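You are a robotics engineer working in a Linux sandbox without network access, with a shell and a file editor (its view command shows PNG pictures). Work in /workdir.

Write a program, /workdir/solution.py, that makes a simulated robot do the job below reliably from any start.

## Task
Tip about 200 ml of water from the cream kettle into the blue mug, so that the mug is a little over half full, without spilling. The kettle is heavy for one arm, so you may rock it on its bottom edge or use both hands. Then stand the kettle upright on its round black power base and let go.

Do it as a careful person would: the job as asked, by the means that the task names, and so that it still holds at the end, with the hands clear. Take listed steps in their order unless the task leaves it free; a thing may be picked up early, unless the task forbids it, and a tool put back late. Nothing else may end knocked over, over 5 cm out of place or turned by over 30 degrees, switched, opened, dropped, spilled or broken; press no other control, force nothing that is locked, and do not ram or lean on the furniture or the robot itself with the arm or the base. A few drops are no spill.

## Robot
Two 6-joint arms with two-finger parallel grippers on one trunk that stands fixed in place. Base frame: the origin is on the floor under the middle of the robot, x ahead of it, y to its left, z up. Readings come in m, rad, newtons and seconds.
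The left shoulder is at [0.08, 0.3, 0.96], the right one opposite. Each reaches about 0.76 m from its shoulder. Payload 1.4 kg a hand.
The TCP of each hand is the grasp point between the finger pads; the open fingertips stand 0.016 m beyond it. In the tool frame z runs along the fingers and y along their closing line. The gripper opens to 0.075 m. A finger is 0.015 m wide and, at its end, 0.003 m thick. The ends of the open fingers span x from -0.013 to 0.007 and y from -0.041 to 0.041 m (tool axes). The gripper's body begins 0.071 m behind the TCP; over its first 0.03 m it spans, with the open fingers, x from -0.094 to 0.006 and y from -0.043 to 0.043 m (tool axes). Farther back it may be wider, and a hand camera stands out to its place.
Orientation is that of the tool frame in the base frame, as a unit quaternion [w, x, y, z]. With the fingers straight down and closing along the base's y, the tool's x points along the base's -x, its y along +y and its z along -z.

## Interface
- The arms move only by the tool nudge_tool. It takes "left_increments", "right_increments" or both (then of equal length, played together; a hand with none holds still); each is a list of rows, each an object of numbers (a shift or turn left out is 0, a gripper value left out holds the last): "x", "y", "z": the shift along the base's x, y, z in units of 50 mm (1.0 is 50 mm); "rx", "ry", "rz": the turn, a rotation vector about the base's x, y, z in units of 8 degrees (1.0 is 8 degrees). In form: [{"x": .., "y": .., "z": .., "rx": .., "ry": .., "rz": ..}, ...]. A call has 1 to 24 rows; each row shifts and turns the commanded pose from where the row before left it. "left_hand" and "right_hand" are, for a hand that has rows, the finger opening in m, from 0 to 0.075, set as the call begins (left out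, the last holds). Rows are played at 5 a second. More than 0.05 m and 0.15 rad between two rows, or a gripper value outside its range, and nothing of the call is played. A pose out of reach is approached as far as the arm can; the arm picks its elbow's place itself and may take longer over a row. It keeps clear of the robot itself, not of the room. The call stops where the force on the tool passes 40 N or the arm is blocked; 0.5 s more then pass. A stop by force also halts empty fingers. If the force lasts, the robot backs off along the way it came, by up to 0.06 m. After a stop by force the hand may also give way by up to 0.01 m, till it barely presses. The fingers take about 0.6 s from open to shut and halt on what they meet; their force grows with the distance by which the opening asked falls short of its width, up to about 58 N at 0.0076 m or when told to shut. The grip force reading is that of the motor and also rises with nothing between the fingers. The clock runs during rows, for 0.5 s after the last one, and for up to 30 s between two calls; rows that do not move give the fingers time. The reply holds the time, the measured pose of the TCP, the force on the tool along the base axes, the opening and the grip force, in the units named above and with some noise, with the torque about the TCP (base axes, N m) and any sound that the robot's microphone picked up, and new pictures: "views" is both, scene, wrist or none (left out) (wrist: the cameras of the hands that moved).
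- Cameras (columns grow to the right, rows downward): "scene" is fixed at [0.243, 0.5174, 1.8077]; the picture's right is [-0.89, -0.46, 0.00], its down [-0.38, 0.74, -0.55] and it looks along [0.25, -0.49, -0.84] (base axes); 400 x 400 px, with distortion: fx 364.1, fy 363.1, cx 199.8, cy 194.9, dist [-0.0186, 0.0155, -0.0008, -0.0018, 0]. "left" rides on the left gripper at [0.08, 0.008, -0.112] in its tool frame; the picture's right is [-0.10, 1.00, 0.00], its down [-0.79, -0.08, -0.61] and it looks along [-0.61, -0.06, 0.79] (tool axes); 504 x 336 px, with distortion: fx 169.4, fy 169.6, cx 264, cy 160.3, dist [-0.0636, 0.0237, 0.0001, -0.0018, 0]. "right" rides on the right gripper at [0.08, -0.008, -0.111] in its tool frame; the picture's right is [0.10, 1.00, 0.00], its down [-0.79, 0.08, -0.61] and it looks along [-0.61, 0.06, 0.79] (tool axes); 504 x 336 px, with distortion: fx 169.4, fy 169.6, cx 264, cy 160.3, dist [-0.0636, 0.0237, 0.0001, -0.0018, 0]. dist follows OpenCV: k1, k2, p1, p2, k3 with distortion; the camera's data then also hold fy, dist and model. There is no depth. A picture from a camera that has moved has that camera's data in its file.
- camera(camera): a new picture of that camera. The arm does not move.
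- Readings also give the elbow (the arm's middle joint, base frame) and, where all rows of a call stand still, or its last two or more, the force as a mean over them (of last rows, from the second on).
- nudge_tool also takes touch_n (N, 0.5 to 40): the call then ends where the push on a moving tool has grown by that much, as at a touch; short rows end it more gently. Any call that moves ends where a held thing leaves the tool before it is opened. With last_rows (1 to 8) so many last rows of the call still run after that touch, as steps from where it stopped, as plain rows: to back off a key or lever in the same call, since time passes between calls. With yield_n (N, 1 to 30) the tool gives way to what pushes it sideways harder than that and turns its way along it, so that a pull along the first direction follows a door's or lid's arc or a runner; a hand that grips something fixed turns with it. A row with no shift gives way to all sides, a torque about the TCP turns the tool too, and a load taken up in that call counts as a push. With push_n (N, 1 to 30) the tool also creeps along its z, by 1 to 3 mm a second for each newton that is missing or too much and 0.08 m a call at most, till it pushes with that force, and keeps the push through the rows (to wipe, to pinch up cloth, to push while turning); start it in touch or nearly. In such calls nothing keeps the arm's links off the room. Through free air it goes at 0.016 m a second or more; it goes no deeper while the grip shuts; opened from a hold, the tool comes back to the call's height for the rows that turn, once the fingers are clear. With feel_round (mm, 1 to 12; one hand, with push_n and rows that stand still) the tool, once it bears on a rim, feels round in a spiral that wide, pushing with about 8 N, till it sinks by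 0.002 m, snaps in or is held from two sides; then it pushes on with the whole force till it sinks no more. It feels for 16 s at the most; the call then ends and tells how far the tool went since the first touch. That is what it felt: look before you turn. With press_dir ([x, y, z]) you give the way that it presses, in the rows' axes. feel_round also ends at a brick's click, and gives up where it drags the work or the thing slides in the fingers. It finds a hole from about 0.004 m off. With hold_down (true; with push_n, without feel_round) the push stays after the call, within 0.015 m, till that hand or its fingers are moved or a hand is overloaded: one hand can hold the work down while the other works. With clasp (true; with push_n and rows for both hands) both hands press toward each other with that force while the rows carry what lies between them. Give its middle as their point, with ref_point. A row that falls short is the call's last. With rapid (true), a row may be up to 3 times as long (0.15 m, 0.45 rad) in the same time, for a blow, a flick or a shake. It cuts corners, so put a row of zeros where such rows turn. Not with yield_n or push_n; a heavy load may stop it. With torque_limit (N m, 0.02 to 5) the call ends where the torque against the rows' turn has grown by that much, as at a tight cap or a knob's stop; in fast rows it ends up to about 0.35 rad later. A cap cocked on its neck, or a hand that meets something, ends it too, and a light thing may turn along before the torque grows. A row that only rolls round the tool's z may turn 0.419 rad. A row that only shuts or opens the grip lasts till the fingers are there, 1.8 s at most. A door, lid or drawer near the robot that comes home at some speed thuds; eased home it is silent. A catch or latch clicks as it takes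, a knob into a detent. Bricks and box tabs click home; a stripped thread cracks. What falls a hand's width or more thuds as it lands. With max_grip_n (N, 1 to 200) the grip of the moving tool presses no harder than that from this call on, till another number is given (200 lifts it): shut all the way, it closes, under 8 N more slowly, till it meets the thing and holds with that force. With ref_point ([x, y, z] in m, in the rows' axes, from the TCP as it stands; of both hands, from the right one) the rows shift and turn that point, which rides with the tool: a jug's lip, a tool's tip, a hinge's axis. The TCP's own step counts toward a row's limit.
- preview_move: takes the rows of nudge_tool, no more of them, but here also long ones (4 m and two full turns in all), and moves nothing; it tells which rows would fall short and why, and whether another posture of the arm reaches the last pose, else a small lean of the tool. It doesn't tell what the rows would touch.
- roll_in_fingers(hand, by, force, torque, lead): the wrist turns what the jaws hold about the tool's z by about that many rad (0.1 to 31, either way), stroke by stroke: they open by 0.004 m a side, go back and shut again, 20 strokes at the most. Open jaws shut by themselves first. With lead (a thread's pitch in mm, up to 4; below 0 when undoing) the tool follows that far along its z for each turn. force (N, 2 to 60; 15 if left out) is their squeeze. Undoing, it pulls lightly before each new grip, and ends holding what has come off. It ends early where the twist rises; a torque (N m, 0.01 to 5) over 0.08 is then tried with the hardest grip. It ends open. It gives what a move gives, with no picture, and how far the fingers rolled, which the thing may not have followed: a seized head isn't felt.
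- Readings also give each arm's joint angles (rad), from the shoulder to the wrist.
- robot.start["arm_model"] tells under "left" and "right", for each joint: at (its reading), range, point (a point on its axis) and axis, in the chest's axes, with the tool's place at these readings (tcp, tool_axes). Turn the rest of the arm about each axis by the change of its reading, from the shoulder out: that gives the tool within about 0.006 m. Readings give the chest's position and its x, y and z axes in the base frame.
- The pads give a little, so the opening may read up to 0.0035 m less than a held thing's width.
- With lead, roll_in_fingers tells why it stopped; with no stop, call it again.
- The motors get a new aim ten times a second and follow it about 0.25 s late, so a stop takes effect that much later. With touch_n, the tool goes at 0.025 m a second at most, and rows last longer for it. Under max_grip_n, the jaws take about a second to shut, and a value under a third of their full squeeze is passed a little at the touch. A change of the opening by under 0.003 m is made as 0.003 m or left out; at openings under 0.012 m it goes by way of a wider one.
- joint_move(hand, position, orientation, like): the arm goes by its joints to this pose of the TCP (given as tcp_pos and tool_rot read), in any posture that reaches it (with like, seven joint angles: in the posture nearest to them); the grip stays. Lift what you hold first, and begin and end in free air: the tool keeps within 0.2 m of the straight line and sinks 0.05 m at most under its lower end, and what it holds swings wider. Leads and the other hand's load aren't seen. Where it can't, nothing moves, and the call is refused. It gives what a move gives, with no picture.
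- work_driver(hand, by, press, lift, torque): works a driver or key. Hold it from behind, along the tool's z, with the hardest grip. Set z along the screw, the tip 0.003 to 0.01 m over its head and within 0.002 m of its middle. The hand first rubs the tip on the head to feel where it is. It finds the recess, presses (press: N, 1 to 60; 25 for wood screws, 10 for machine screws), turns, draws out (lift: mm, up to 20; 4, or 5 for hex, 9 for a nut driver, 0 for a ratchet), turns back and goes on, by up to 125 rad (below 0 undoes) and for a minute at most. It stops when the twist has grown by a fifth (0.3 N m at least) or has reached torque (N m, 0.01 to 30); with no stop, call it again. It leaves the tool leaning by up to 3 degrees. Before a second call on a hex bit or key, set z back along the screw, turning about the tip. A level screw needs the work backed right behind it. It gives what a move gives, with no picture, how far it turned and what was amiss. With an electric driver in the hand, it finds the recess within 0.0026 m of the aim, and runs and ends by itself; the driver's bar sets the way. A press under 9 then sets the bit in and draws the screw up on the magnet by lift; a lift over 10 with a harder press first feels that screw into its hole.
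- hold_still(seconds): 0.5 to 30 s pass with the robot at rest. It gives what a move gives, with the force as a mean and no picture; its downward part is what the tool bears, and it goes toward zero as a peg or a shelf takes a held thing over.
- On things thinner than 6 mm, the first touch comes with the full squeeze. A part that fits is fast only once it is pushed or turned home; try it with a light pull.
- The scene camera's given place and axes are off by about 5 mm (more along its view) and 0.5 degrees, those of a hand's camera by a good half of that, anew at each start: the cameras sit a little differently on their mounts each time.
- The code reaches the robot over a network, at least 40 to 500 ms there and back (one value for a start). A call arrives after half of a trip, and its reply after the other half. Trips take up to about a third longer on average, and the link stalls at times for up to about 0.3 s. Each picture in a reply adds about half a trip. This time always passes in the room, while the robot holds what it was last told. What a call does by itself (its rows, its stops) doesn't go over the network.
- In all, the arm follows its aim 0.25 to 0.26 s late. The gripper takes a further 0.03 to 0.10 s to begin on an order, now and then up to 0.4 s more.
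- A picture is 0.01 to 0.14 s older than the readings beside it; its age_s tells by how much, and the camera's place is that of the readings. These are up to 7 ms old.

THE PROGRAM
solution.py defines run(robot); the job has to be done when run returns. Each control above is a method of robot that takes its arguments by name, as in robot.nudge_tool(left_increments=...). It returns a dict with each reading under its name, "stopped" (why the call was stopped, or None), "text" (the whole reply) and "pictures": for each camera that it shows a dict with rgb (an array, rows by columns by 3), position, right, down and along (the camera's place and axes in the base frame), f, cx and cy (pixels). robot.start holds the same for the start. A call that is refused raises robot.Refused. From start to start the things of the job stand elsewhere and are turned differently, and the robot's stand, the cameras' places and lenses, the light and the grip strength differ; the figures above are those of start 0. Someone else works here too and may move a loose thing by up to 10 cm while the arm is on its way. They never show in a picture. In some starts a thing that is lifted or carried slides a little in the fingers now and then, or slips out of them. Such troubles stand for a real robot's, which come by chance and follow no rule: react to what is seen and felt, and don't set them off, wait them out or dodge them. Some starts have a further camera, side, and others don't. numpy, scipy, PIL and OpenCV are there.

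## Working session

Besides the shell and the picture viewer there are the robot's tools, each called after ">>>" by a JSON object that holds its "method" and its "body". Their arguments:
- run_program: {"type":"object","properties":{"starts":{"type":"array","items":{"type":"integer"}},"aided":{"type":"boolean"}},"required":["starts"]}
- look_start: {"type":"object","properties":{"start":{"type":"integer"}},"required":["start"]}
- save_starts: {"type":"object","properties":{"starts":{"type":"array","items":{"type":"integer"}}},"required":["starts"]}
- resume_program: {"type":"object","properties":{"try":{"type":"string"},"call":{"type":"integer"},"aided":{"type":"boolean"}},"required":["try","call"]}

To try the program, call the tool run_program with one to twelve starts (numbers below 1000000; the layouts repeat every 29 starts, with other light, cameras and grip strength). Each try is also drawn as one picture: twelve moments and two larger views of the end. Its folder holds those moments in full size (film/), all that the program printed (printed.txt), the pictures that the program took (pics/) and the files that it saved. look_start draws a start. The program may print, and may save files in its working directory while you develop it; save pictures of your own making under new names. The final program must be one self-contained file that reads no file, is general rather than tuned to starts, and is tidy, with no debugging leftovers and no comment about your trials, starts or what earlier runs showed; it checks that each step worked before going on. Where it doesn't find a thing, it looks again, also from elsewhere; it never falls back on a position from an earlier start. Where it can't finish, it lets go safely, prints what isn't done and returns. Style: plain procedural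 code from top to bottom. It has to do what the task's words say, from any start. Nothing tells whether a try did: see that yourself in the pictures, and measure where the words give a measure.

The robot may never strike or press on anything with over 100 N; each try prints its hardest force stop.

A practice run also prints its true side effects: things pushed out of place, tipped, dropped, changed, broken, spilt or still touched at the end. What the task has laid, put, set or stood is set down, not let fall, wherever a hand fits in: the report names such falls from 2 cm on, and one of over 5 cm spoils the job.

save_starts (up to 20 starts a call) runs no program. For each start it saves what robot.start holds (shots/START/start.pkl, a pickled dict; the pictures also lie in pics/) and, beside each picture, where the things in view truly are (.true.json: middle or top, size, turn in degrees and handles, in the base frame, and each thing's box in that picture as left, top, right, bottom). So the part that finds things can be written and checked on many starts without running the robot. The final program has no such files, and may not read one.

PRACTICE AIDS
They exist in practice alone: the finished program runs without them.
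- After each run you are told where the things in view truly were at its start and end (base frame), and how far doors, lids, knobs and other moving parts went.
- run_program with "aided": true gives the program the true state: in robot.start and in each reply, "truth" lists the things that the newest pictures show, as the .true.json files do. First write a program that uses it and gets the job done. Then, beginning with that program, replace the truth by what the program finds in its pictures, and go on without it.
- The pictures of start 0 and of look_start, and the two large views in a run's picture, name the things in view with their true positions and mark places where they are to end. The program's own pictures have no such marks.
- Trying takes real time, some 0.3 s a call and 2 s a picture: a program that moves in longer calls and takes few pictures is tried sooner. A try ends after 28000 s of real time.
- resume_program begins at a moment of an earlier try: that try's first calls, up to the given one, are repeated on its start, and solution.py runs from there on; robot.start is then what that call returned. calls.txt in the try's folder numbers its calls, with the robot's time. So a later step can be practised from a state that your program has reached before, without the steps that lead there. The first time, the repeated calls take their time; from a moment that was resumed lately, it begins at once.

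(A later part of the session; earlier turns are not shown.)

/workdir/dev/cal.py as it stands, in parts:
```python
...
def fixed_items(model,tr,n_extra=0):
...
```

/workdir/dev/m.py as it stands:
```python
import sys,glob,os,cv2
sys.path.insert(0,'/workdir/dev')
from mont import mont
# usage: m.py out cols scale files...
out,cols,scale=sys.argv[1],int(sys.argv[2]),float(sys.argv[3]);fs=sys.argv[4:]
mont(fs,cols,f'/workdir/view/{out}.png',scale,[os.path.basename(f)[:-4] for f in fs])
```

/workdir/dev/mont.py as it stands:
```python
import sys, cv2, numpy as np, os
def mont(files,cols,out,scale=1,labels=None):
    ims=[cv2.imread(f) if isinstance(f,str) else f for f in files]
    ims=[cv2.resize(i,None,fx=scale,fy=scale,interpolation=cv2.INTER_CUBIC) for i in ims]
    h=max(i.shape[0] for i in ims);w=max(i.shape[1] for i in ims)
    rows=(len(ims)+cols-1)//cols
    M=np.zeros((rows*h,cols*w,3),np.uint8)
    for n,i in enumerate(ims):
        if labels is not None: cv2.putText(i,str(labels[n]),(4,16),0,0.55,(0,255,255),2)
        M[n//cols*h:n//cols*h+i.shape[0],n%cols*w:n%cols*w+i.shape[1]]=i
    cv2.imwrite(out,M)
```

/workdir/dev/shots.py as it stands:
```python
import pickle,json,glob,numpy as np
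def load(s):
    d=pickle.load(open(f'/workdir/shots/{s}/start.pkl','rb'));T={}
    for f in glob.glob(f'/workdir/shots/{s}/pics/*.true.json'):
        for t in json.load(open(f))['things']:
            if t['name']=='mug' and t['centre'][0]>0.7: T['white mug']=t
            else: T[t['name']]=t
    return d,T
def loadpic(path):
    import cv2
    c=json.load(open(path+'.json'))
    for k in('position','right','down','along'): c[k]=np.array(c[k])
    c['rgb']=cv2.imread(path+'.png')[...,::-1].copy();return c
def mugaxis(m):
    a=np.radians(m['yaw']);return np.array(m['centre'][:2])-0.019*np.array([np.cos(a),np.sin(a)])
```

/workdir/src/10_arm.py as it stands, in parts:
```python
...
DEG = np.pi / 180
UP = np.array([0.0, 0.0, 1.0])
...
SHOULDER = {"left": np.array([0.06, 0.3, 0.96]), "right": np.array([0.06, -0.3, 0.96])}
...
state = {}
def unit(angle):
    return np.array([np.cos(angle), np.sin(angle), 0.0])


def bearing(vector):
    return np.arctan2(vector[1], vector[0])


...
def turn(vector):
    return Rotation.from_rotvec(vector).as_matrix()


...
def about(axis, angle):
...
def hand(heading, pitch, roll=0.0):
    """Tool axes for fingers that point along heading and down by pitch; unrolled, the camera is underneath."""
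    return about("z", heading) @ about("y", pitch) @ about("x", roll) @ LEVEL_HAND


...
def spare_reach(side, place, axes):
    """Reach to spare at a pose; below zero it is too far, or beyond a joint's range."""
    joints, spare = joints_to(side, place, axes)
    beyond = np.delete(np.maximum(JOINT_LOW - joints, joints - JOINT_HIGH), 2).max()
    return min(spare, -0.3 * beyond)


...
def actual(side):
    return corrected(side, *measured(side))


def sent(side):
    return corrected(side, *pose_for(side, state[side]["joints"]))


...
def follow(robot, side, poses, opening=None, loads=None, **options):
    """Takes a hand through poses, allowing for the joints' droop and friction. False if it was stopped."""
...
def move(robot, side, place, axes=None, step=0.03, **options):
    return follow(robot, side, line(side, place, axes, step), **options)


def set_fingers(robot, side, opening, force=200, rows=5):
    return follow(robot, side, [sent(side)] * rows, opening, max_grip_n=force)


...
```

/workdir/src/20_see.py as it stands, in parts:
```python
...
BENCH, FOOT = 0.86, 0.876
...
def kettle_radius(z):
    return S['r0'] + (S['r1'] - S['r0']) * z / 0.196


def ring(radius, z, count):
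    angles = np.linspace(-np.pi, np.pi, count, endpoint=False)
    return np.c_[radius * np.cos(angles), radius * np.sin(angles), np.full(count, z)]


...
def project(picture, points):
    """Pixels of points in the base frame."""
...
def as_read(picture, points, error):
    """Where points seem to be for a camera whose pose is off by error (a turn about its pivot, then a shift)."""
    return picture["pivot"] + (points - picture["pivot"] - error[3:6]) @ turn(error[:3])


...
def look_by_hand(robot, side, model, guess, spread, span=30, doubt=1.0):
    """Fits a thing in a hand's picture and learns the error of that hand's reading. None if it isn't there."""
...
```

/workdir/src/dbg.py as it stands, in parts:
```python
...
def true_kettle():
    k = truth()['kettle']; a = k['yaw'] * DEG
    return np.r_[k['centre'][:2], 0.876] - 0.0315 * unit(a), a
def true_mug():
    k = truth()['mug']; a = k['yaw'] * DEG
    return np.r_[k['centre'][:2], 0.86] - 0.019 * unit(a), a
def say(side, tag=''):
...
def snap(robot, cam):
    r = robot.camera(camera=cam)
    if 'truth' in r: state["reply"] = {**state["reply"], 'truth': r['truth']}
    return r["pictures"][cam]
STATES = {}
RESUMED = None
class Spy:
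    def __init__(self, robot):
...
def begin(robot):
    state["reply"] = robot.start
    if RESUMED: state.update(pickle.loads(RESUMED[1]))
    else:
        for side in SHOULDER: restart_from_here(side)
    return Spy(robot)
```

View /workdir/view/a.png

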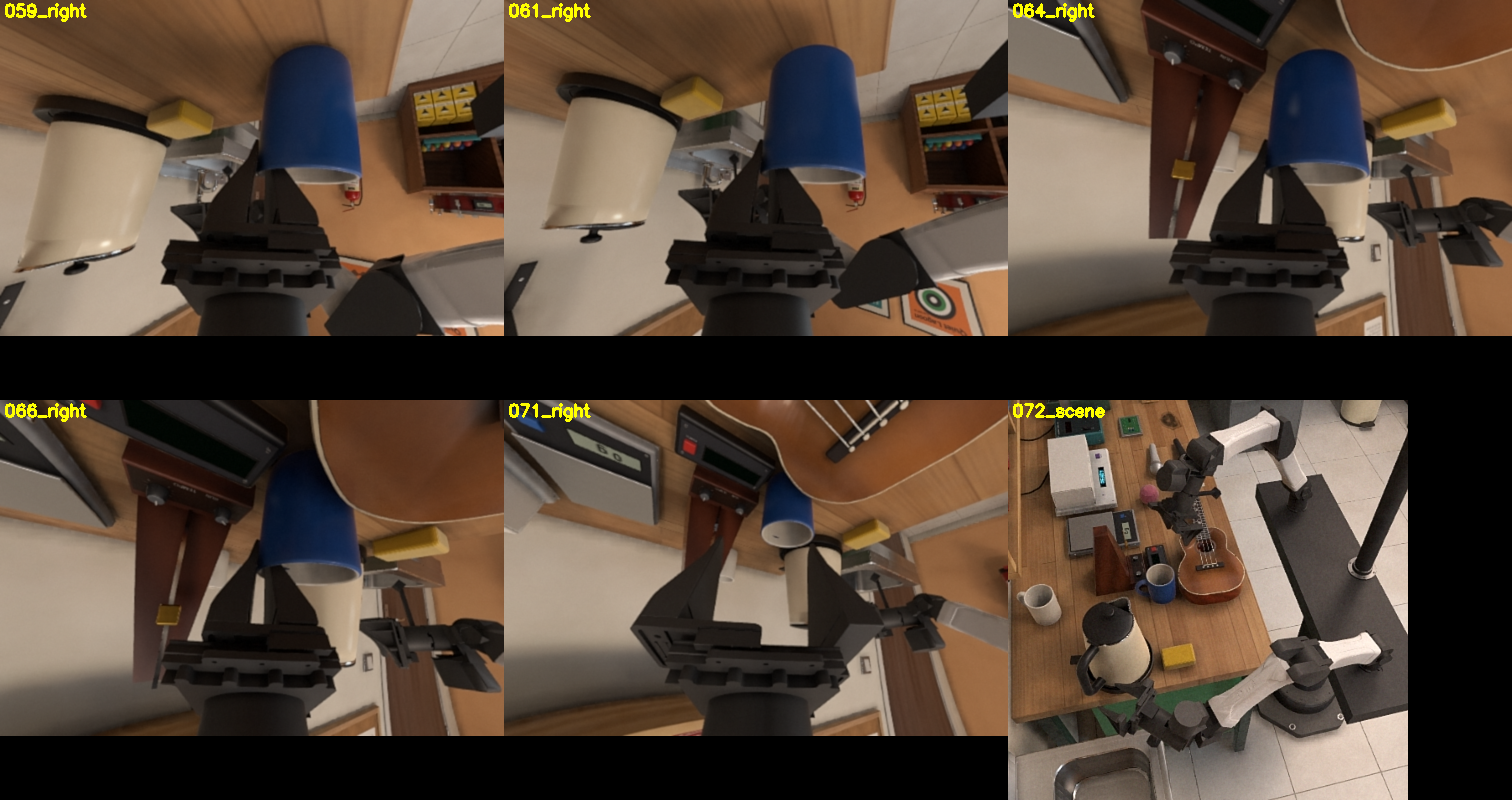

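```bash
cd /workdir; cat > dev/watch.py <<'E'
exec(open('/workdir/dev/vis.py').read())
import itertools
state['right']={'error':np.zeros(6)}
CAM=np.array([0.08,-0.008,-0.111]);CA=np.array([[0.10,1,0],[-0.79,0.08,-0.61],[-0.61,0.06,0.79]])
HANDPTS=np.array([[x,y,z] for x,y,z in [(0,0,0.016),(0,0.03,-0.04),(0,-0.03,-0.04),(-0.09,0.045,-0.06),(-0.09,-0.045,-0.06),(0.01,0.045,-0.06),(0.01,-0.045,-0.06),(0.095,0,-0.11),(-0.09,0,-0.15),(0,0,-0.2)]])
def sweep(c,phi):
    pts=np.vstack([ring(0.062,0.2,12),ring(0.07,0.1,12),[[0.078,0,0.196],[0.013,0,0.23],[-0.11,0,0.18]]]);P=np.array([0.075,0,0])
    return np.vstack([c+(P+(pts-P)@about('y',t*DEG).T)@about('z',phi).T for t in range(0,63,6)])
def ev(c,phi,az,dist,el,dh,pit,roll):
    m=c+0.25*unit(phi);m[2]=BENCH;h=bearing(m-SHOULDER['right'])
    eye=m+0.07*UP+dist*(-np.cos(el*DEG)*unit(h+az*DEG)+np.sin(el*DEG)*UP);R=hand(h+dh*DEG,pit*DEG,roll*DEG);p=eye-R@CAM
    sp=spare_reach('right',p,R);H=p+HANDPTS@R.T
    cl=np.linalg.norm(H[:,None]-sweep(c,phi)[None],axis=2).min()
    pic=dict(position=eye,right=R@CA[0],down=R@CA[1],along=R@CA[2],f=169,cx=258,cy=164,dist=[-0.06,0.024,0,0,0])
    u=project(pic,m+np.vstack([ring(0.04,0.095,12),ring(0.04,0,12)]));marg=min(u.min(),504-u[:,0].max(),336-u[:,1].max())
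    F=project(pic,p+np.array([[0,0,0.016],[0,0.012,-0.01],[0,-0.012,-0.01],[0,0.035,-0.05],[0,-0.035,-0.05],[0,0.05,-0.06],[0,-0.05,-0.06]])@R.T);fm=np.linalg.norm(F[:,None]-u[None],axis=2).min()
    P=np.array([0.075,0,0]);k=project(pic,c+(P+(np.vstack([ring(0.06,0.196,12),ring(0.08,0,12)])-P)@about('y',45*DEG).T)@about('z',phi).T);kv=((k>0)&(k<[504,336])).all(1).mean()
    return sp,cl,H[:,2].min(),marg,fm,kv
CASES=[(np.array([0.711,0.16,FOOT]),-129*DEG),(np.array([0.711,0.01,FOOT]),-129*DEG),(np.array([0.745,0.165,FOOT]),-129*DEG),(np.array([0.745,0.161,FOOT]),-110*DEG),(np.array([0.745,0.091,FOOT]),-110*DEG)]
if __name__=='__main__':
  out=[]
  for az,dh,pit,roll in itertools.product((-20,0,20,40),(-40,-20,0,20),(10,20,30,40),(-112,-90,-60,60,90,112)):
    r=np.array([ev(c,phi,az,0.22,60,dh,pit,roll) for c,phi in CASES]).min(0)
    out.append((min(r[0]/0.01,r[1]/0.04,(r[2]-1.0)/0.04,r[3]/25,r[4]/20),az,dh,pit,roll,r))
  out.sort(key=lambda o:-o[0])
  for o in out[:14]: print(round(o[0],2),*o[1:])
E
python dev/watch.py
```

```text
0.83 -20 0 40 90 [ 0.0178  0.0456  1.045  20.7393 62.4445  0.2083]
0.71 40 20 30 -90 [ 0.0752  0.0282  1.0491 48.1349 66.2874  1.    ]
0.63 20 0 30 -90 [ 0.0523  0.0252  1.0491 47.8789 66.2936  1.    ]
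0.6 40 20 40 -90 [ 0.0552  0.0241  1.0328 42.7147 47.6226  0.9583]
0.43 0 -20 30 -90 [ 0.0043  0.0192  1.0491 47.8205 66.3855  1.    ]
0.4 -20 0 30 90 [ 0.0388  0.0491  1.063   9.9636 85.7719  0.2083]
0.36 20 0 40 -90 [ 0.0327  0.0142  1.0328 42.4245 47.5268  1.    ]
0.35 20 -20 30 -90 [ 0.007   0.0141  1.0491 68.9812 51.3237  1.    ]
0.33 40 0 40 -90 [ 0.0205  0.0131  1.0328 81.0211 32.9284  1.    ]
0.32 -20 0 40 112 [ 0.0538  0.0541  1.0127 55.017  34.1471  0.125 ]
0.32 -20 20 40 112 [ 0.0162  0.0254  1.0127 95.7603 14.0271  0.5417]
0.32 0 20 40 112 [ 0.0129  0.0448  1.0127 55.0689 34.0741  0.3333]
0.28 40 0 30 -90 [ 0.04    0.0114  1.0491 68.9169 51.2295  1.    ]
0.28 -20 0 20 112 [ 0.0384  0.0437  1.011  57.0319 52.5487  0.2083]
```

```bash
cd /workdir; cat > /tmp/t.py <<'E'
exec(open('/workdir/dev/watch.py').read().split("if __name__")[0])
out=[]
for az,dh,pit,roll,dist in itertools.product((20,35,50,65),(-10,5,20),(25,32,40),(-105,-90,-75),(0.22,0.25)):
    r=np.array([ev(c,phi,az,dist,60,dh,pit,roll) for c,phi in CASES]).min(0)
    out.append((min(r[0]/0.01,r[1]/0.04,(r[2]-1.0)/0.04,r[3]/35,r[4]/20),az,dh,pit,roll,dist,r))
out.sort(key=lambda o:-o[0])
for o in out[:10]: print(round(o[0],2),*o[1:])
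E
python /tmp/t.py
cat > dev/mk.sh <<'E'
#!/bin/sh
# mk.sh NAME [RUN CALL [KEY]]
cd /workdir; cat $(ls src/[1-8]*.py) src/dbg.py dev/$1.py > solution.py
[ -n "$2" ] && python -c "
import pickle;print('\\nRESUMED =',repr(($3,pickle.load(open('runs/$2/states.pkl','rb'))[${4:-$3}])))" >> solution.py
python -c "import ast;ast.parse(open('solution.py').read())"
E
```

```text
1.05 35 20 32 -90 0.25 [ 0.0729  0.0418  1.0724 41.1844 73.9184  1.    ]
1.0 35 20 25 -90 0.25 [ 0.0865  0.04    1.0769 41.794  87.5687  1.    ]
1.0 35 20 40 -90 0.25 [ 0.0562  0.0398  1.0587 37.0743 58.1461  0.9583]
0.97 35 20 25 -105 0.25 [ 0.0169  0.0424  1.0387 78.7834 57.5974  1.    ]
0.89 20 5 25 -105 0.25 [ 0.0659  0.0354  1.0387 79.0854 57.6434  1.    ]
0.86 35 5 40 -105 0.25 [ 0.0573  0.0344  1.0408 85.5762 22.8648  1.    ]
0.85 20 5 25 -90 0.25 [ 0.0715  0.0339  1.0769 41.4101 87.4557  1.    ]
0.83 20 5 40 -105 0.25 [ 0.0702  0.033   1.0408 55.1517 40.1166  1.    ]
0.82 35 -10 25 -90 0.25 [ 0.0314  0.0329  1.0769 49.0685 51.7456  1.    ]
0.82 20 -10 40 -105 0.25 [ 0.0416  0.0328  1.0408 85.5399 22.8909  1.    ]
```

```bash
cd /workdir; cat > dev/e12.py <<'E'
CAM = np.array([0.08, -0.008, -0.111])
def watch_pose(m):
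    h = bearing(m - SHOULDER['right']); R = hand(h + 20 * DEG, 32 * DEG, -92 * DEG)
    eye = m + 0.07 * UP + 0.25 * (-0.5 * unit(h + 35 * DEG) + 0.866 * UP)
    return eye - R @ CAM, R

def run(robot):
    robot = begin(robot); snap(robot, 'scene')
    c, a = true_kettle(); m, ma = true_mug(); phi = a + np.pi
    p, R = watch_pose(m)
    move(robot, 'right', sent('right')[0] + [-0.02, 0, 0.09]); move(robot, 'right', p, R, opening=0.0); say('right', 'watch')
    look_by_hand(robot, 'right', standing_mug, np.r_[m[:2], ma], [0, 0, 0])
    side = 'left'; K = np.r_[c[:2], phi, 0, 0]; sp = [0, 0, 0, 0.004, 0.004]
    bar = c + 0.124 * unit(a) + 0.12 * UP; R = hand(phi + 85 * DEG, -10 * DEG)
    move(robot, side, bar - 0.12 * R[:, 2] - 0.01 * UP, hand(phi + 85 * DEG, 20 * DEG)); look_by_hand(robot, side, standing_kettle, K, sp)
    move(robot, side, bar - 0.05 * R[:, 2], R, opening=0.055); look_by_hand(robot, side, standing_kettle, K, sp, 14, 0.5)
    move(robot, side, bar + 0.004 * R[:, 2], R, step=0.01); say(side, 'at'); look_by_hand(robot, side, standing_kettle, K, sp, 8, 0.3)
    set_fingers(robot, side, 0.0); say(side, 'grip'); snap(robot, side)
    p0, R0 = actual(side); piv = c + 0.074 * unit(phi); ax = unit(phi + np.pi / 2)
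    def pose(t): Q = turn(ax * t); return piv + Q @ (p0 - piv), Q @ R0
    def load(t):
        tan = np.cross(ax, pose(t)[0] - piv); return np.r_[tan / np.linalg.norm(tan) * 4.3 * (1 - t / (32 * DEG)) * min(1, t / (4 * DEG)), 0, 0, 0]
    t = 0
    for t1 in (10, 20, 30, 34, 38, 40, 42, 44):
        T = np.arange(t + 1, t1 + 0.1, 1.0) * DEG; t = t1
        follow(robot, side, [pose(x) for x in T], loads=[load(x) for x in T]); say(side, f't{t}')
        if t >= 30: snap(robot, 'right')
    snap(robot, 'scene')
E
dev/mk.sh e12 020_start6 56 24
```

```text
(no output)
```

>>> {"method": "resume_program", "body": {"try": "020_start6", "call": 56, "aided": true}}

```text
start 6: the program ran to its end; ended at 124 s after 27 calls; force stops 0; side effects: kettle tipped; kettle base was pushed out of place; mug blue was pushed out of place; kettle is still touched; picture: runs/021_start6/film.png
truly, at the start (base frame, m): kettle middle [0.76, 0.087, 0.974], turned -90.0 degrees; mug middle [0.382, 0.188, 0.907], turned 48.0 degrees; kettle base middle [0.76, 0.118, 0.871], turned -90.0 degrees; ukulele a string middle [0.394, -0.227, 0.929], slid to -0.0 (shut 0.0, open 0.003); ukulele e string middle [0.405, -0.227, 0.929], slid to -0.0 (shut 0.0, open 0.003); ukulele c string middle [0.417, -0.228, 0.929], slid to -0.0 (shut 0.0, open 0.003); ukulele a peg middle [0.362, -0.427, 0.898], turned to 0.0 degrees (shut -180.0, open 180.0); ukulele g string middle [0.428, -0.228, 0.929], slid to -0.0 (shut 0.0, open 0.003); ukulele e peg middle [0.36, -0.463, 0.898], turned to 0.0 degrees (shut -180.0, open 180.0); ukulele g peg middle [0.446, -0.43, 0.898], turned to -0.0 degrees (shut -180.0, open 180.0); cleaning sponge middle [0.56, 0.18, 0.875]; ukulele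 middle [0.41, -0.241, 0.894], turned 178.0 degrees; ukulele c peg middle [0.445, -0.466, 0.898], turned to -0.0 degrees (shut -180.0, open 180.0); foam windscreen middle [0.54, -0.43, 0.889]; bench tuner middle [0.56, -0.15, 0.87], turned -90.0 degrees; hand microphone middle [0.39, -0.629, 0.884], turned 95.0 degrees
truly, at the end (base frame, m): kettle middle [0.674, 0.115, 1.017], turned 52.0 degrees; mug middle [0.58, -0.04, 0.907], turned 6.0 degrees; kettle base middle [0.712, 0.155, 0.872], turned -83.0 degrees; kettle lid middle [0.62, 0.049, 1.078], turned to -0.0 degrees (shut 0.0, open 82.0); kettle switch middle [0.792, 0.106, 0.975], turned to -0.0 degrees (shut 0.0, open 14.0); metronome rod middle [0.641, -0.13, 0.99], turned to -0.0 degrees (shut -30.0, open 30.0); ukulele middle [0.409, -0.244, 0.894], turned 177.0 degrees; metronome run knob middle [0.622, -0.1, 0.896], turned to 0.0 degrees (shut 0.0, open 90.0); bench tuner middle [0.56, -0.15, 0.87], turned -90.0 degrees; metronome tempo knob middle [0.622, -0.16, 0.896], turned to 135.0 degrees (shut 0.0, open 270.0); ukulele g string middle [0.427, -0.232, 0.929], slid to -0.0 (shut 0.0, open 0.003); metronome middle [0.678, -0.13, 0.965], turned -90.0 degrees; cleaning sponge middle [0.56, 0.18, 0.875]; ukulele c string middle [0.415, -0.231, 0.929], slid to -0.0 (shut 0.0, open 0.003); ukulele e string middle [0.404, -0.231, 0.929], slid to -0.0 (shut 0.0, open 0.003); ukulele a string middle [0.392, -0.23, 0.929], slid to -0.0 (shut 0.0, open 0.003)
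truly, parts that move: ukulele a string slides from 0 (shut) to 3 (open) mm: -0 at the start, -0 to -0 on the way, -0 at the end; ukulele e string slides from 0 (shut) to 3 (open) mm: -0 at the start, -0 to -0 on the way, -0 at the end; ukulele c string slides from 0 (shut) to 3 (open) mm: -0 at the start, -0 to -0 on the way, -0 at the end; ukulele a peg turns from -180 (shut) to 180 (open) degrees: 0 at the start, 0 to 0 on the way, 0 at the end; ukulele g string slides from 0 (shut) to 3 (open) mm: -0 at the start, -0 to -0 on the way, -0 at the end; ukulele e peg turns from -180 (shut) to 180 (open) degrees: 0 at the start, 0 to 0 on the way, 0 at the end; ukulele g peg turns from -180 (shut) to 180 (open) degrees: -0 at the start, -0 to -0 on the way, -0 at the end; ukulele c peg turns from -180 (shut) to 180 (open) degrees: -0 at the start, -0 to -0 on the way, -0 at the end
watch  99 r p=[0.506 -0.034 1.080] ypr=[47 31 -92] e=[1 -0 2] r=[0 -1 0] w=0.0 K[0.711 0.160] y51 t0 B[0.713 0.155] y-84 M[0.561 -0.042] y6 z0.86 t0
  fit right rot[0.4 -1.6 0.7] sh[-10.3 3.0 3.8] d[0 0 0] q=0.80 s=1.00
  fit left rot[2.9 1.0 0.7] sh[3.0 0.6 -4.7] d[0 0 0 2 -3] q=0.91 s=0.70
  fit left rot[1.5 0.5 1.8] sh[9.1 0.6 -5.4] d[0 0 0 0 0] q=0.68 s=0.48
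at     106 l p=[0.787 0.253 0.998] ypr=[-44 -10 0] e=[-1 0 1] r=[0 -0 0] w=54.8 K[0.711 0.160] y51 t0 B[0.713 0.155] y-84 M[0.561 -0.042] y6 z0.86 t0
  fit left rot[1.6 0.9 1.6] sh[6.7 -2.3 -4.7] d[0 0 0 0 0] q=0.39 s=0.36
grip   108 l p=[0.791 0.256 0.997] ypr=[-44 -11 3] e=[3 4 1] r=[1 -3 1] w=22.8 K[0.709 0.157] y52 t0 B[0.713 0.155] y-84 M[0.561 -0.042] y6 z0.86 t0
t10    111 l p=[0.778 0.247 1.013] ypr=[-44 -8 8] e=[2 10 -18] r=[-2 5 1] w=22.8 K[0.704 0.151] y52 t4 B[0.713 0.155] y-84 M[0.561 -0.042] y6 z0.86 t0
t20    113 l p=[0.761 0.223 1.042] ypr=[-45 -7 19] e=[4 9 -16] r=[-2 4 1] w=22.8 K[0.691 0.132] y52 t14 B[0.713 0.155] y-83 M[0.561 -0.042] y6 z0.86 t0
t30    116 l p=[0.741 0.199 1.069] ypr=[-46 -6 29] e=[5 10 -12] r=[-2 4 2] w=22.8 K[0.677 0.114] y52 t25 B[0.712 0.155] y-83 M[0.561 -0.042] y6 z0.86 t0
t34    118 l p=[0.732 0.189 1.077] ypr=[-46 -6 33] e=[5 12 -11] r=[-2 3 2] w=22.8 K[0.671 0.107] y52 t29 B[0.712 0.155] y-83 M[0.561 -0.042] y6 z0.86 t0
t38    119 l p=[0.722 0.177 1.085] ypr=[-47 -5 38] e=[5 12 -9] r=[-2 3 2] w=22.8 K[0.664 0.099] y52 t33 B[0.712 0.155] y-83 M[0.561 -0.042] y6 z0.86 t0
t40    121 l p=[0.718 0.171 1.089] ypr=[-47 -5 40] e=[5 12 -8] r=[-2 3 2] w=22.8 K[0.660 0.095] y52 t36 B[0.712 0.155] y-83 M[0.561 -0.042] y6 z0.86 t0
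t42    123 l p=[0.715 0.167 1.092] ypr=[-46 -5 42] e=[7 14 -8] r=[-1 2 3] w=23.2 K[0.658 0.093] y52 t37 B[0.712 0.155] y-83 M[0.561 -0.042] y6 z0.86 t0
t44    124 l p=[0.710 0.162 1.095] ypr=[-47 -5 44] e=[8 15 -7] r=[-2 2 3] w=22.8 K[0.655 0.090] y52 t39 B[0.712 0.155] y-83 M[0.561 -0.042] y6 z0.86 t0
```

```bash
cd /workdir; ls runs/021_start6/pics/*.png | wc -l; F=($(ls runs/021_start6/pics/*.png)); python dev/m.py a 3 1 ${F[1]} ${F[2]} ${F[3]} ${F[5]} ${F[-2]} ${F[-1]}; tail -2 runs/021_start6/calls.txt
```

```text
14
82 124.0 s camera
83 124.3 s camera
```

View /workdir/view/a.png

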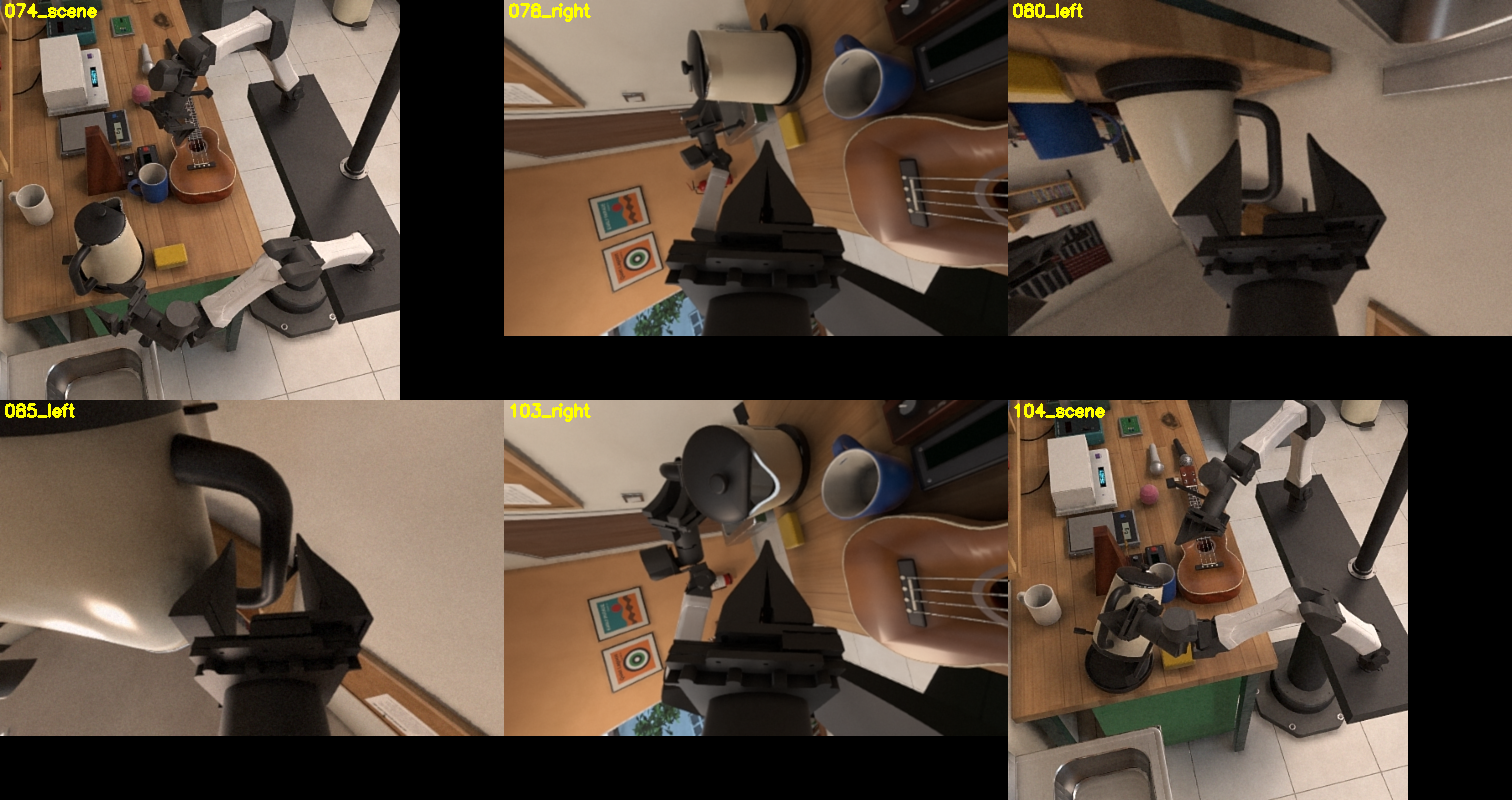

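```bash
cd /workdir; cat > dev/e13.py <<'E'
def run(robot):
    robot = begin(robot); side = 'left'
    c = np.array([0.711, 0.160, FOOT]); phi = -129 * DEG
    p0, R0 = sent(side); piv = c + 0.074 * unit(phi); ax = unit(phi + np.pi / 2)
    def pose(t): Q = turn(ax * (t - 44 * DEG)); return piv + Q @ (p0 - piv), Q @ R0
    def load(t):
        tan = np.cross(ax, pose(t)[0] - piv); return np.r_[tan / np.linalg.norm(tan) * 4.3 * (1 - t / (32 * DEG)), 0, 0, 0]
    for t in np.arange(45.5, 68, 1.5):
        T = np.array([t - 1, t - 0.5, t, t]) * DEG
        follow(robot, side, [pose(x) for x in T], loads=[load(x) for x in T]); snap(robot, 'right'); say(side, f't{t}')
    snap(robot, 'scene')
E
dev/mk.sh e13 021_start6 83
```

```text
(no output)
```

>>> {"method": "resume_program", "body": {"try": "021_start6", "call": 83, "aided": true}}

```text
start 6: the program ran to its end; ended at 150 s after 31 calls; force stops 0; side effects: kettle tipped; kettle base was pushed out of place; mug blue was pushed out of place; kettle is still touched; picture: runs/022_start6/film.png
truly, at the start (base frame, m): kettle middle [0.76, 0.087, 0.974], turned -90.0 degrees; mug middle [0.382, 0.188, 0.907], turned 48.0 degrees; kettle base middle [0.76, 0.118, 0.871], turned -90.0 degrees; ukulele a string middle [0.394, -0.227, 0.929], slid to -0.0 (shut 0.0, open 0.003); ukulele e string middle [0.405, -0.227, 0.929], slid to -0.0 (shut 0.0, open 0.003); ukulele c string middle [0.417, -0.228, 0.929], slid to -0.0 (shut 0.0, open 0.003); ukulele a peg middle [0.362, -0.427, 0.898], turned to 0.0 degrees (shut -180.0, open 180.0); ukulele g string middle [0.428, -0.228, 0.929], slid to -0.0 (shut 0.0, open 0.003); ukulele e peg middle [0.36, -0.463, 0.898], turned to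 0.0 degrees (shut -180.0, open 180.0); ukulele g peg middle [0.446, -0.43, 0.898], turned to -0.0 degrees (shut -180.0, open 180.0); cleaning sponge middle [0.56, 0.18, 0.875]; ukulele middle [0.41, -0.241, 0.894], turned 178.0 degrees; ukulele c peg middle [0.445, -0.466, 0.898], turned to -0.0 degrees (shut -180.0, open 180.0); foam windscreen middle [0.54, -0.43, 0.889]; bench tuner middle [0.56, -0.15, 0.87], turned -90.0 degrees; hand microphone middle [0.39, -0.629, 0.884], turned 95.0 degrees
truly, at the end (base frame, m): kettle middle [0.641, 0.071, 1.013], turned 55.0 degrees; mug middle [0.58, -0.04, 0.907], turned 6.0 degrees; kettle base middle [0.713, 0.155, 0.871], turned -83.0 degrees; kettle lid middle [0.577, -0.01, 1.029], turned to -0.0 degrees (shut 0.0, open 82.0); kettle switch middle [0.766, 0.073, 1.005], turned to -0.0 degrees (shut 0.0, open 14.0); metronome rod middle [0.641, -0.13, 0.99], turned to -0.0 degrees (shut -30.0, open 30.0); ukulele middle [0.409, -0.244, 0.894], turned 177.0 degrees; metronome run knob middle [0.622, -0.1, 0.896], turned to 0.0 degrees (shut 0.0, open 90.0); bench tuner middle [0.56, -0.15, 0.87], turned -90.0 degrees; ukulele g string middle [0.427, -0.232, 0.929], slid to -0.0 (shut 0.0, open 0.003); metronome middle [0.678, -0.13, 0.965], turned -90.0 degrees; ukulele c string middle [0.415, -0.231, 0.929], slid to -0.0 (shut 0.0, open 0.003); cleaning sponge middle [0.56, 0.18, 0.875]; ukulele e string middle [0.404, -0.231, 0.929], slid to -0.0 (shut 0.0, open 0.003); ukulele a string middle [0.392, -0.23, 0.929], slid to -0.0 (shut 0.0, open 0.003); string packet middle [0.915, 0.07, 1.304], turned -90.0 degrees
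truly, parts that move: ukulele a string slides from 0 (shut) to 3 (open) mm: -0 at the start, -0 to -0 on the way, -0 at the end; ukulele e string slides from 0 (shut) to 3 (open) mm: -0 at the start, -0 to -0 on the way, -0 at the end; ukulele c string slides from 0 (shut) to 3 (open) mm: -0 at the start, -0 to -0 on the way, -0 at the end; ukulele a peg turns from -180 (shut) to 180 (open) degrees: 0 at the start, 0 to 0 on the way, 0 at the end; ukulele g string slides from 0 (shut) to 3 (open) mm: -0 at the start, -0 to -0 on the way, -0 at the end; ukulele e peg turns from -180 (shut) to 180 (open) degrees: 0 at the start, 0 to 0 on the way, 0 at the end; ukulele g peg turns from -180 (shut) to 180 (open) degrees: -0 at the start, -0 to -0 on the way, -0 at the end; ukulele c peg turns from -180 (shut) to 180 (open) degrees: -0 at the start, -0 to -0 on the way, -0 at the end
t45.5  125 l p=[0.705 0.156 1.098] ypr=[-47 -4 46] e=[6 13 -6] r=[-2 2 3] w=22.8 K[0.652 0.085] y53 t41 B[0.712 0.155] y-83 M[0.561 -0.042] y6 z0.86 t0
t47.0  127 l p=[0.702 0.151 1.100] ypr=[-47 -4 47] e=[7 13 -5] r=[-2 2 3] w=22.8 K[0.650 0.082] y53 t43 B[0.712 0.155] y-83 M[0.561 -0.042] y6 z0.86 t0
t48.5  129 l p=[0.699 0.147 1.102] ypr=[-47 -4 49] e=[7 14 -4] r=[-2 2 3] w=22.8 K[0.648 0.079] y53 t45 B[0.712 0.155] y-83 M[0.561 -0.042] y6 z0.86 t0
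t50.0  130 l p=[0.695 0.143 1.103] ypr=[-47 -4 50] e=[7 14 -4] r=[-2 2 3] w=22.8 K[0.645 0.076] y53 t46 B[0.712 0.155] y-83 M[0.561 -0.042] y6 z0.86 t0
t51.5  132 l p=[0.692 0.138 1.105] ypr=[-48 -3 52] e=[8 14 -3] r=[-2 2 3] w=22.8 K[0.643 0.073] y53 t48 B[0.712 0.155] y-83 M[0.561 -0.042] y6 z0.86 t0
t53.0  134 l p=[0.687 0.134 1.107] ypr=[-47 -3 54] e=[7 14 -2] r=[-2 2 3] w=22.8 K[0.641 0.070] y53 t50 B[0.713 0.155] y-83 M[0.561 -0.042] y6 z0.86 t0
t54.5  136 l p=[0.684 0.129 1.108] ypr=[-48 -3 55] e=[8 15 -1] r=[-2 1 3] w=22.8 K[0.638 0.067] y53 t52 B[0.713 0.155] y-83 M[0.561 -0.042] y6 z0.86 t0
t56.0  137 l p=[0.679 0.124 1.109] ypr=[-48 -3 57] e=[7 15 -1] r=[-1 1 3] w=22.8 K[0.636 0.063] y53 t54 B[0.713 0.155] y-83 M[0.561 -0.042] y6 z0.86 t0
t57.5  139 l p=[0.676 0.119 1.109] ypr=[-48 -2 59] e=[7 14 -0] r=[-1 1 3] w=22.8 K[0.633 0.060] y53 t56 B[0.713 0.155] y-83 M[0.561 -0.042] y6 z0.86 t0
t59.0  141 l p=[0.673 0.115 1.109] ypr=[-48 -2 61] e=[8 15 -0] r=[-1 1 3] w=22.8 K[0.631 0.057] y53 t57 B[0.713 0.155] y-83 M[0.561 -0.042] y6 z0.86 t0
t60.5  142 l p=[0.669 0.110 1.110] ypr=[-48 -2 62] e=[8 15 0] r=[-1 0 3] w=22.8 K[0.629 0.054] y53 t59 B[0.713 0.155] y-83 M[0.561 -0.042] y6 z0.86 t0
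t62.0  144 l p=[0.665 0.106 1.110] ypr=[-48 -2 64] e=[9 15 1] r=[-1 0 3] w=22.8 K[0.628 0.052] y53 t61 B[0.713 0.155] y-83 M[0.561 -0.042] y6 z0.86 t0
t63.5  146 l p=[0.662 0.102 1.110] ypr=[-48 -1 66] e=[9 16 1] r=[-1 0 3] w=22.8 K[0.626 0.050] y54 t62 B[0.713 0.155] y-83 M[0.561 -0.042] y6 z0.86 t0
t65.0  148 l p=[0.658 0.097 1.109] ypr=[-48 -1 67] e=[9 16 1] r=[-1 0 3] w=22.8 K[0.624 0.047] y54 t64 B[0.713 0.155] y-83 M[0.561 -0.042] y6 z0.86 t0
t66.5  149 l p=[0.656 0.094 1.109] ypr=[-47 -1 69] e=[10 17 2] r=[-1 -0 4] w=22.8 K[0.623 0.045] y55 t65 B[0.713 0.155] y-83 M[0.561 -0.042] y6 z0.86 t0
```

```bash
cd /workdir; cat > dev/crop.py <<'E'
import sys,os,cv2
sys.path.insert(0,'/workdir/dev')
from mont import mont
# crop.py out cols scale x0 y0 x1 y1 files
out,cols,scale=sys.argv[1],int(sys.argv[2]),float(sys.argv[3]);x0,y0,x1,y1=map(int,sys.argv[4:8]);fs=sys.argv[8:]
mont([cv2.imread(f)[y0:y1,x0:x1] for f in fs],cols,f'/workdir/view/{out}.png',scale,[os.path.basename(f)[:3] for f in fs])
E
python dev/crop.py a 4 2.2 260 20 420 140 $(ls runs/022_start6/pics/*right.png | tail -15)
```

```text
(no output)
```

View /workdir/view/a.png

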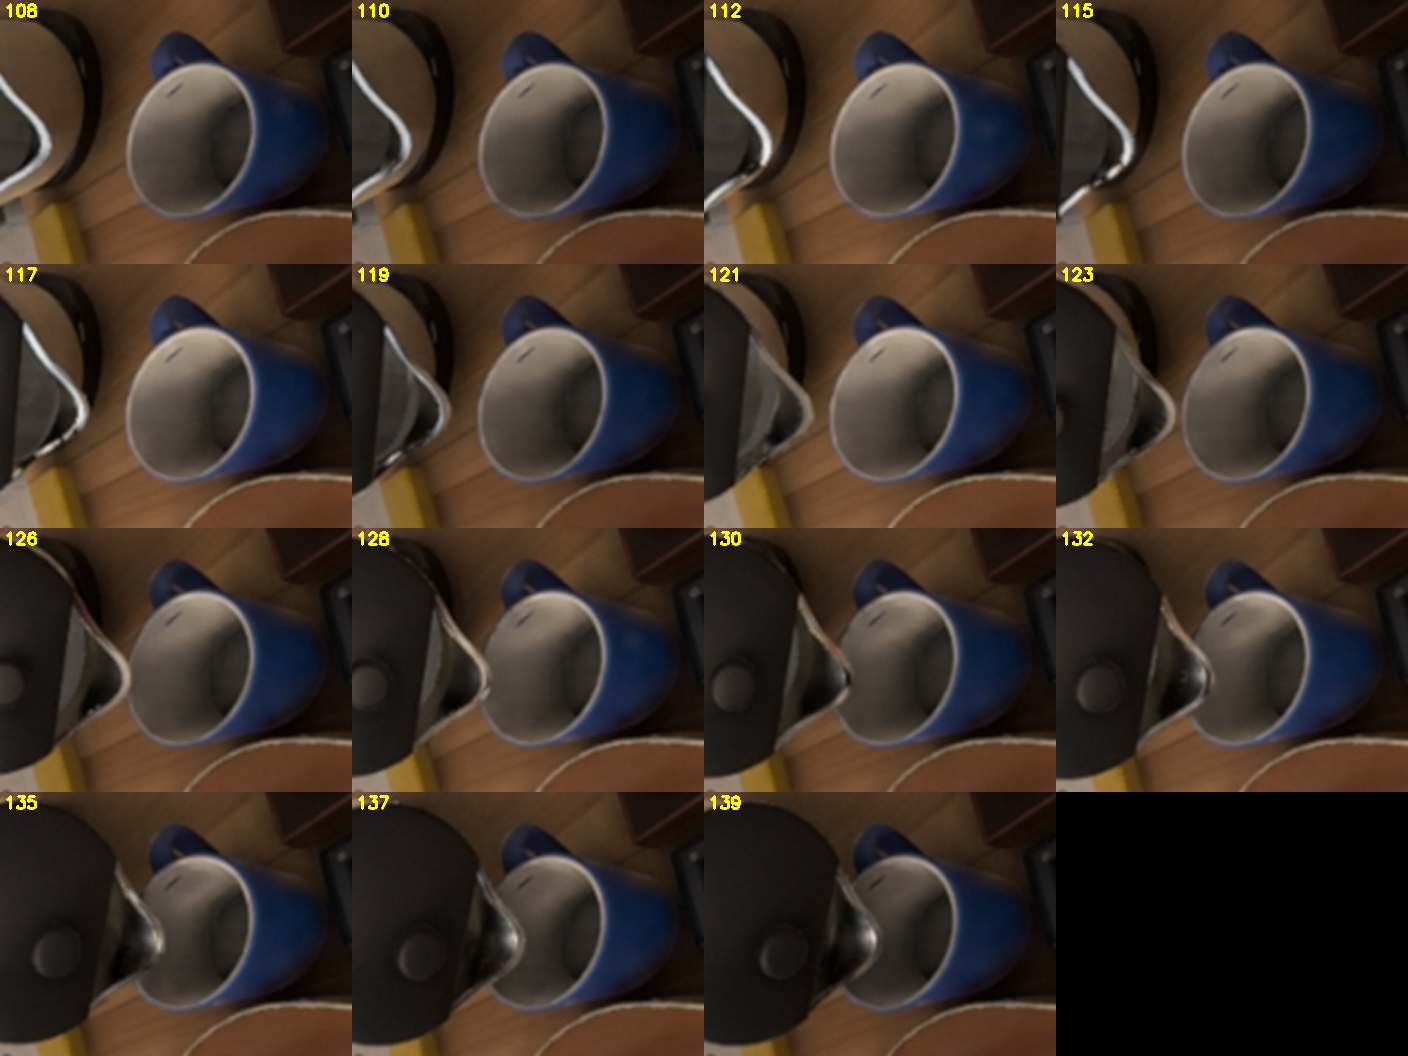

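```bash
cd /workdir; ls runs/022_start6/film; F=($(ls runs/022_start6/pics/*right.png)); python - <<E
import cv2,sys,numpy as np
sys.path.insert(0,'dev')
from mont import mont
fs="${F[-15]} ${F[-10]} ${F[-7]} ${F[-5]} ${F[-3]} ${F[-1]}".split()
mont([(255*(cv2.imread(f)[35:130,250:385]/200.).clip(0,1)**0.6).astype(np.uint8) for f in fs],3,'view/a.png',4)
E
```

```text
00_92s.png
01_99s.png
02_106s.png
03_113s.png
04_119s.png
05_124s.png
06_124s.png
07_130s.png
08_137s.png
09_146s.png
10_150s.png
11_150s.png
```

View /workdir/view/a.png

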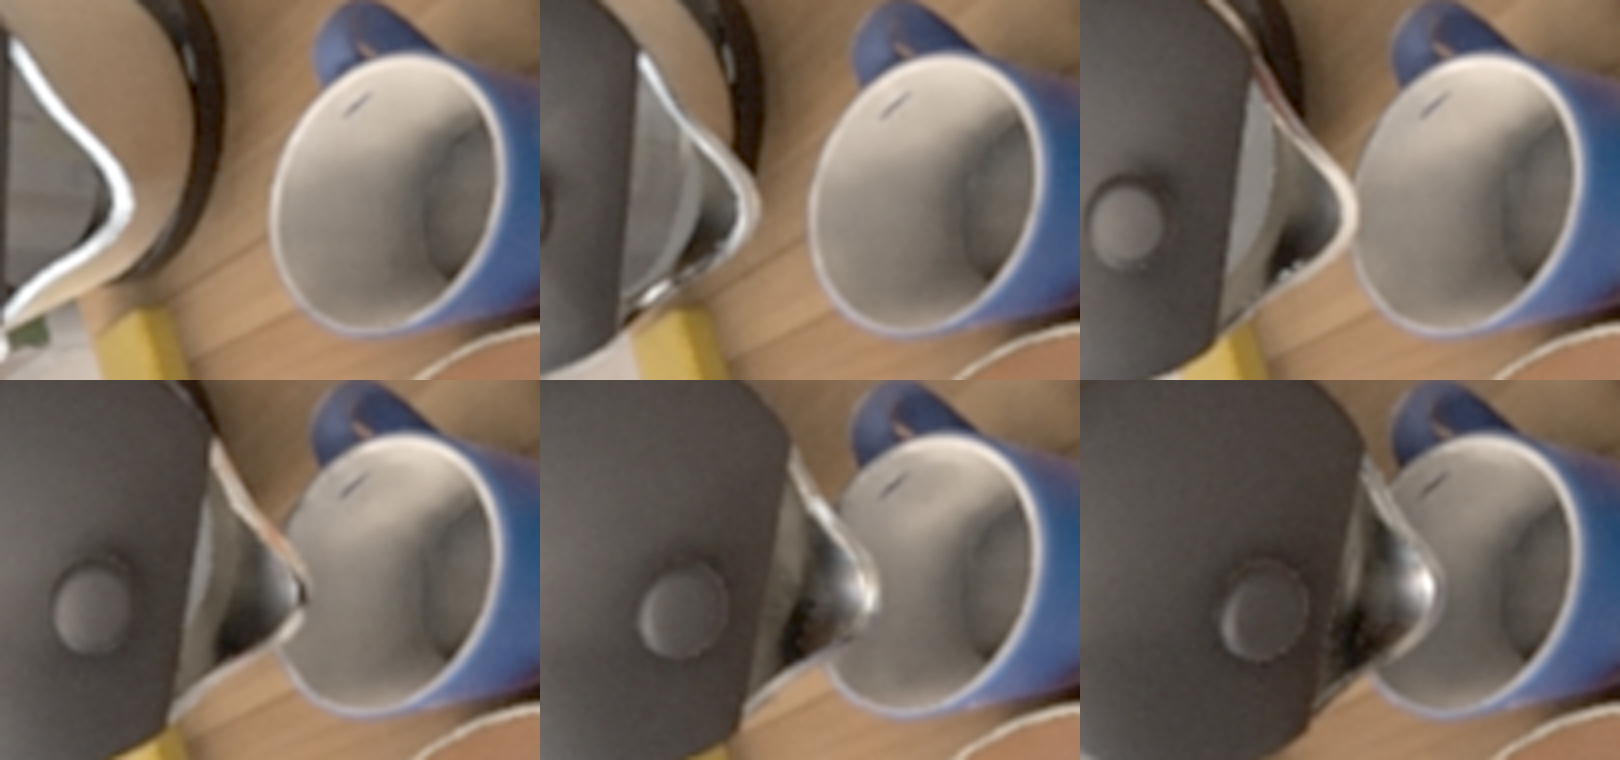

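View /workdir/runs/022_start6/film.png

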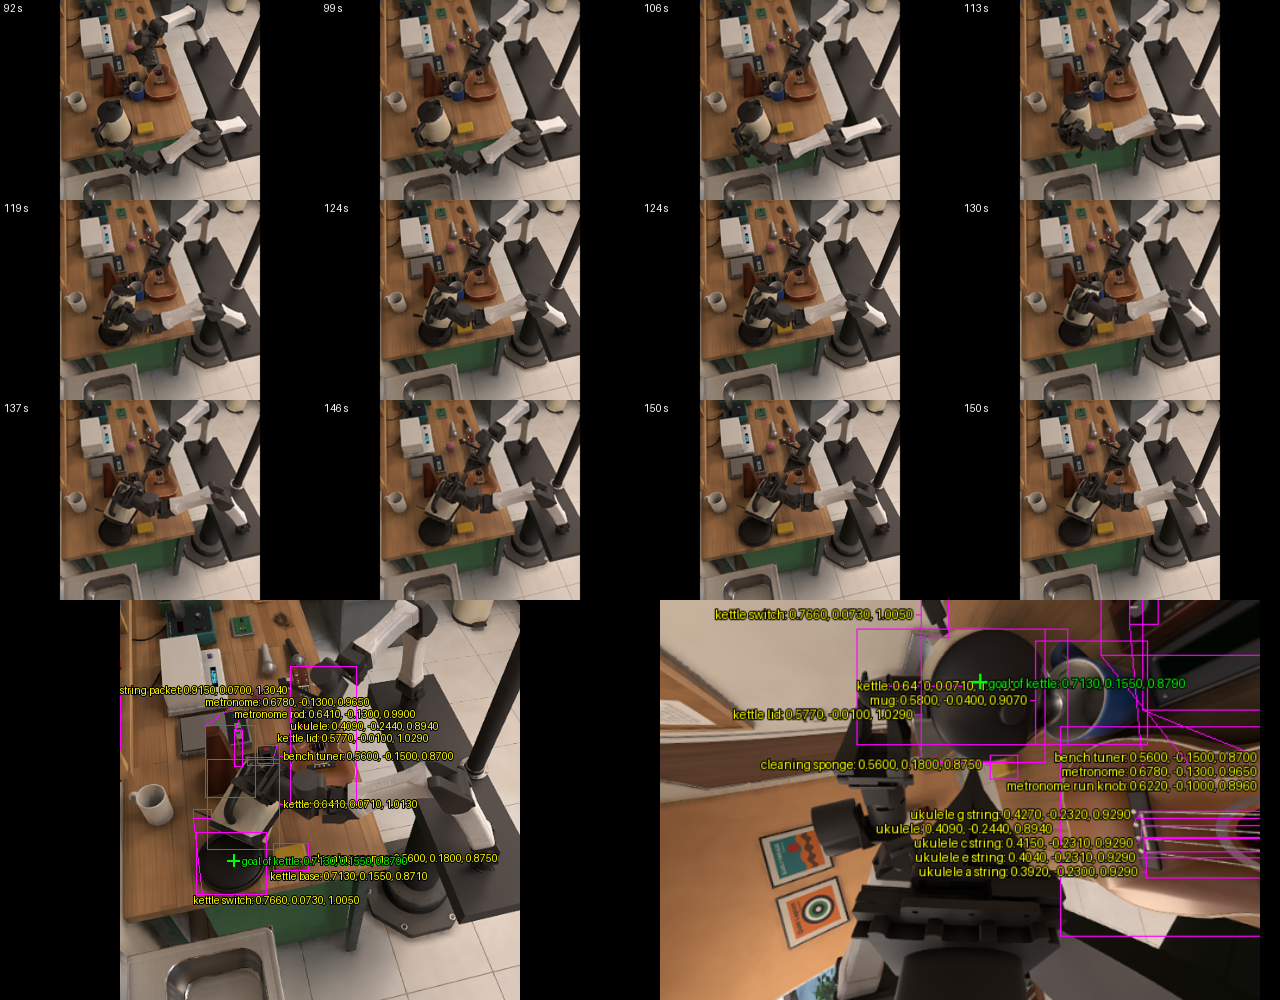

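```bash
cd /workdir; cat > /tmp/t.py <<'E'
exec(open('/workdir/dev/cal.py').read())
items=fixed_items(standing_kettle,tk);ims=[];lab=[]
for I in items:
    v=I['v'];pic=I['pic'];c=np.r_[v[6:8],FOOT];K=about('z',v[8]);n=K@unit(77*DEG);e=pic['position']-c
    if n@e/np.linalg.norm(e)<0.35: continue
    Z,A=np.meshgrid(np.arange(0.17,0.0,-0.0007),np.arange(-0.03,0.03,0.0007),indexing='ij');r=kettle_radius(Z);an=77*DEG+A/r
    P=c+np.stack([r*np.cos(an),r*np.sin(an),Z],-1)@K.T;uv=project(pic,as_read(pic,P,v)).astype(np.float32)
    ims.append(cv2.remap(pic['rgb'][...,::-1].copy(),uv[...,0],uv[...,1],cv2.INTER_CUBIC));lab.append(I['name'][:-3])
mont(ims,16,'view/a.png',1,lab)
E
python /tmp/t.py; python -c "
import json
for t in json.load(open('/workdir/shots/6/pics/000_scene.true.json'))['things'][:3]: print(t)"
```

```text
{'name': 'kettle', 'centre': [0.76, 0.087, 0.974], 'size': [0.219, 0.156, 0.196], 'yaw': -90.0, 'tilt': 0, 'foot_top_z': [0.876, 1.072], 'handles': [[0.76, -0.007, 0.989]], 'box': [51, 175, 122, 278]}
{'name': 'mug', 'centre': [0.382, 0.188, 0.907], 'size': [0.116, 0.078, 0.095], 'yaw': 48.0, 'tilt': 0, 'foot_top_z': [0.86, 0.955], 'handles': [[0.418, 0.228, 0.915]], 'box': [227, 218, 252, 255]}
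{'name': 'kettle base', 'centre': [0.76, 0.118, 0.871], 'size': [0.179, 0.179, 0.023], 'yaw': -90.0, 'tilt': 0, 'foot_top_z': [0.86, 0.883], 'box': [57, 227, 127, 284]}
```

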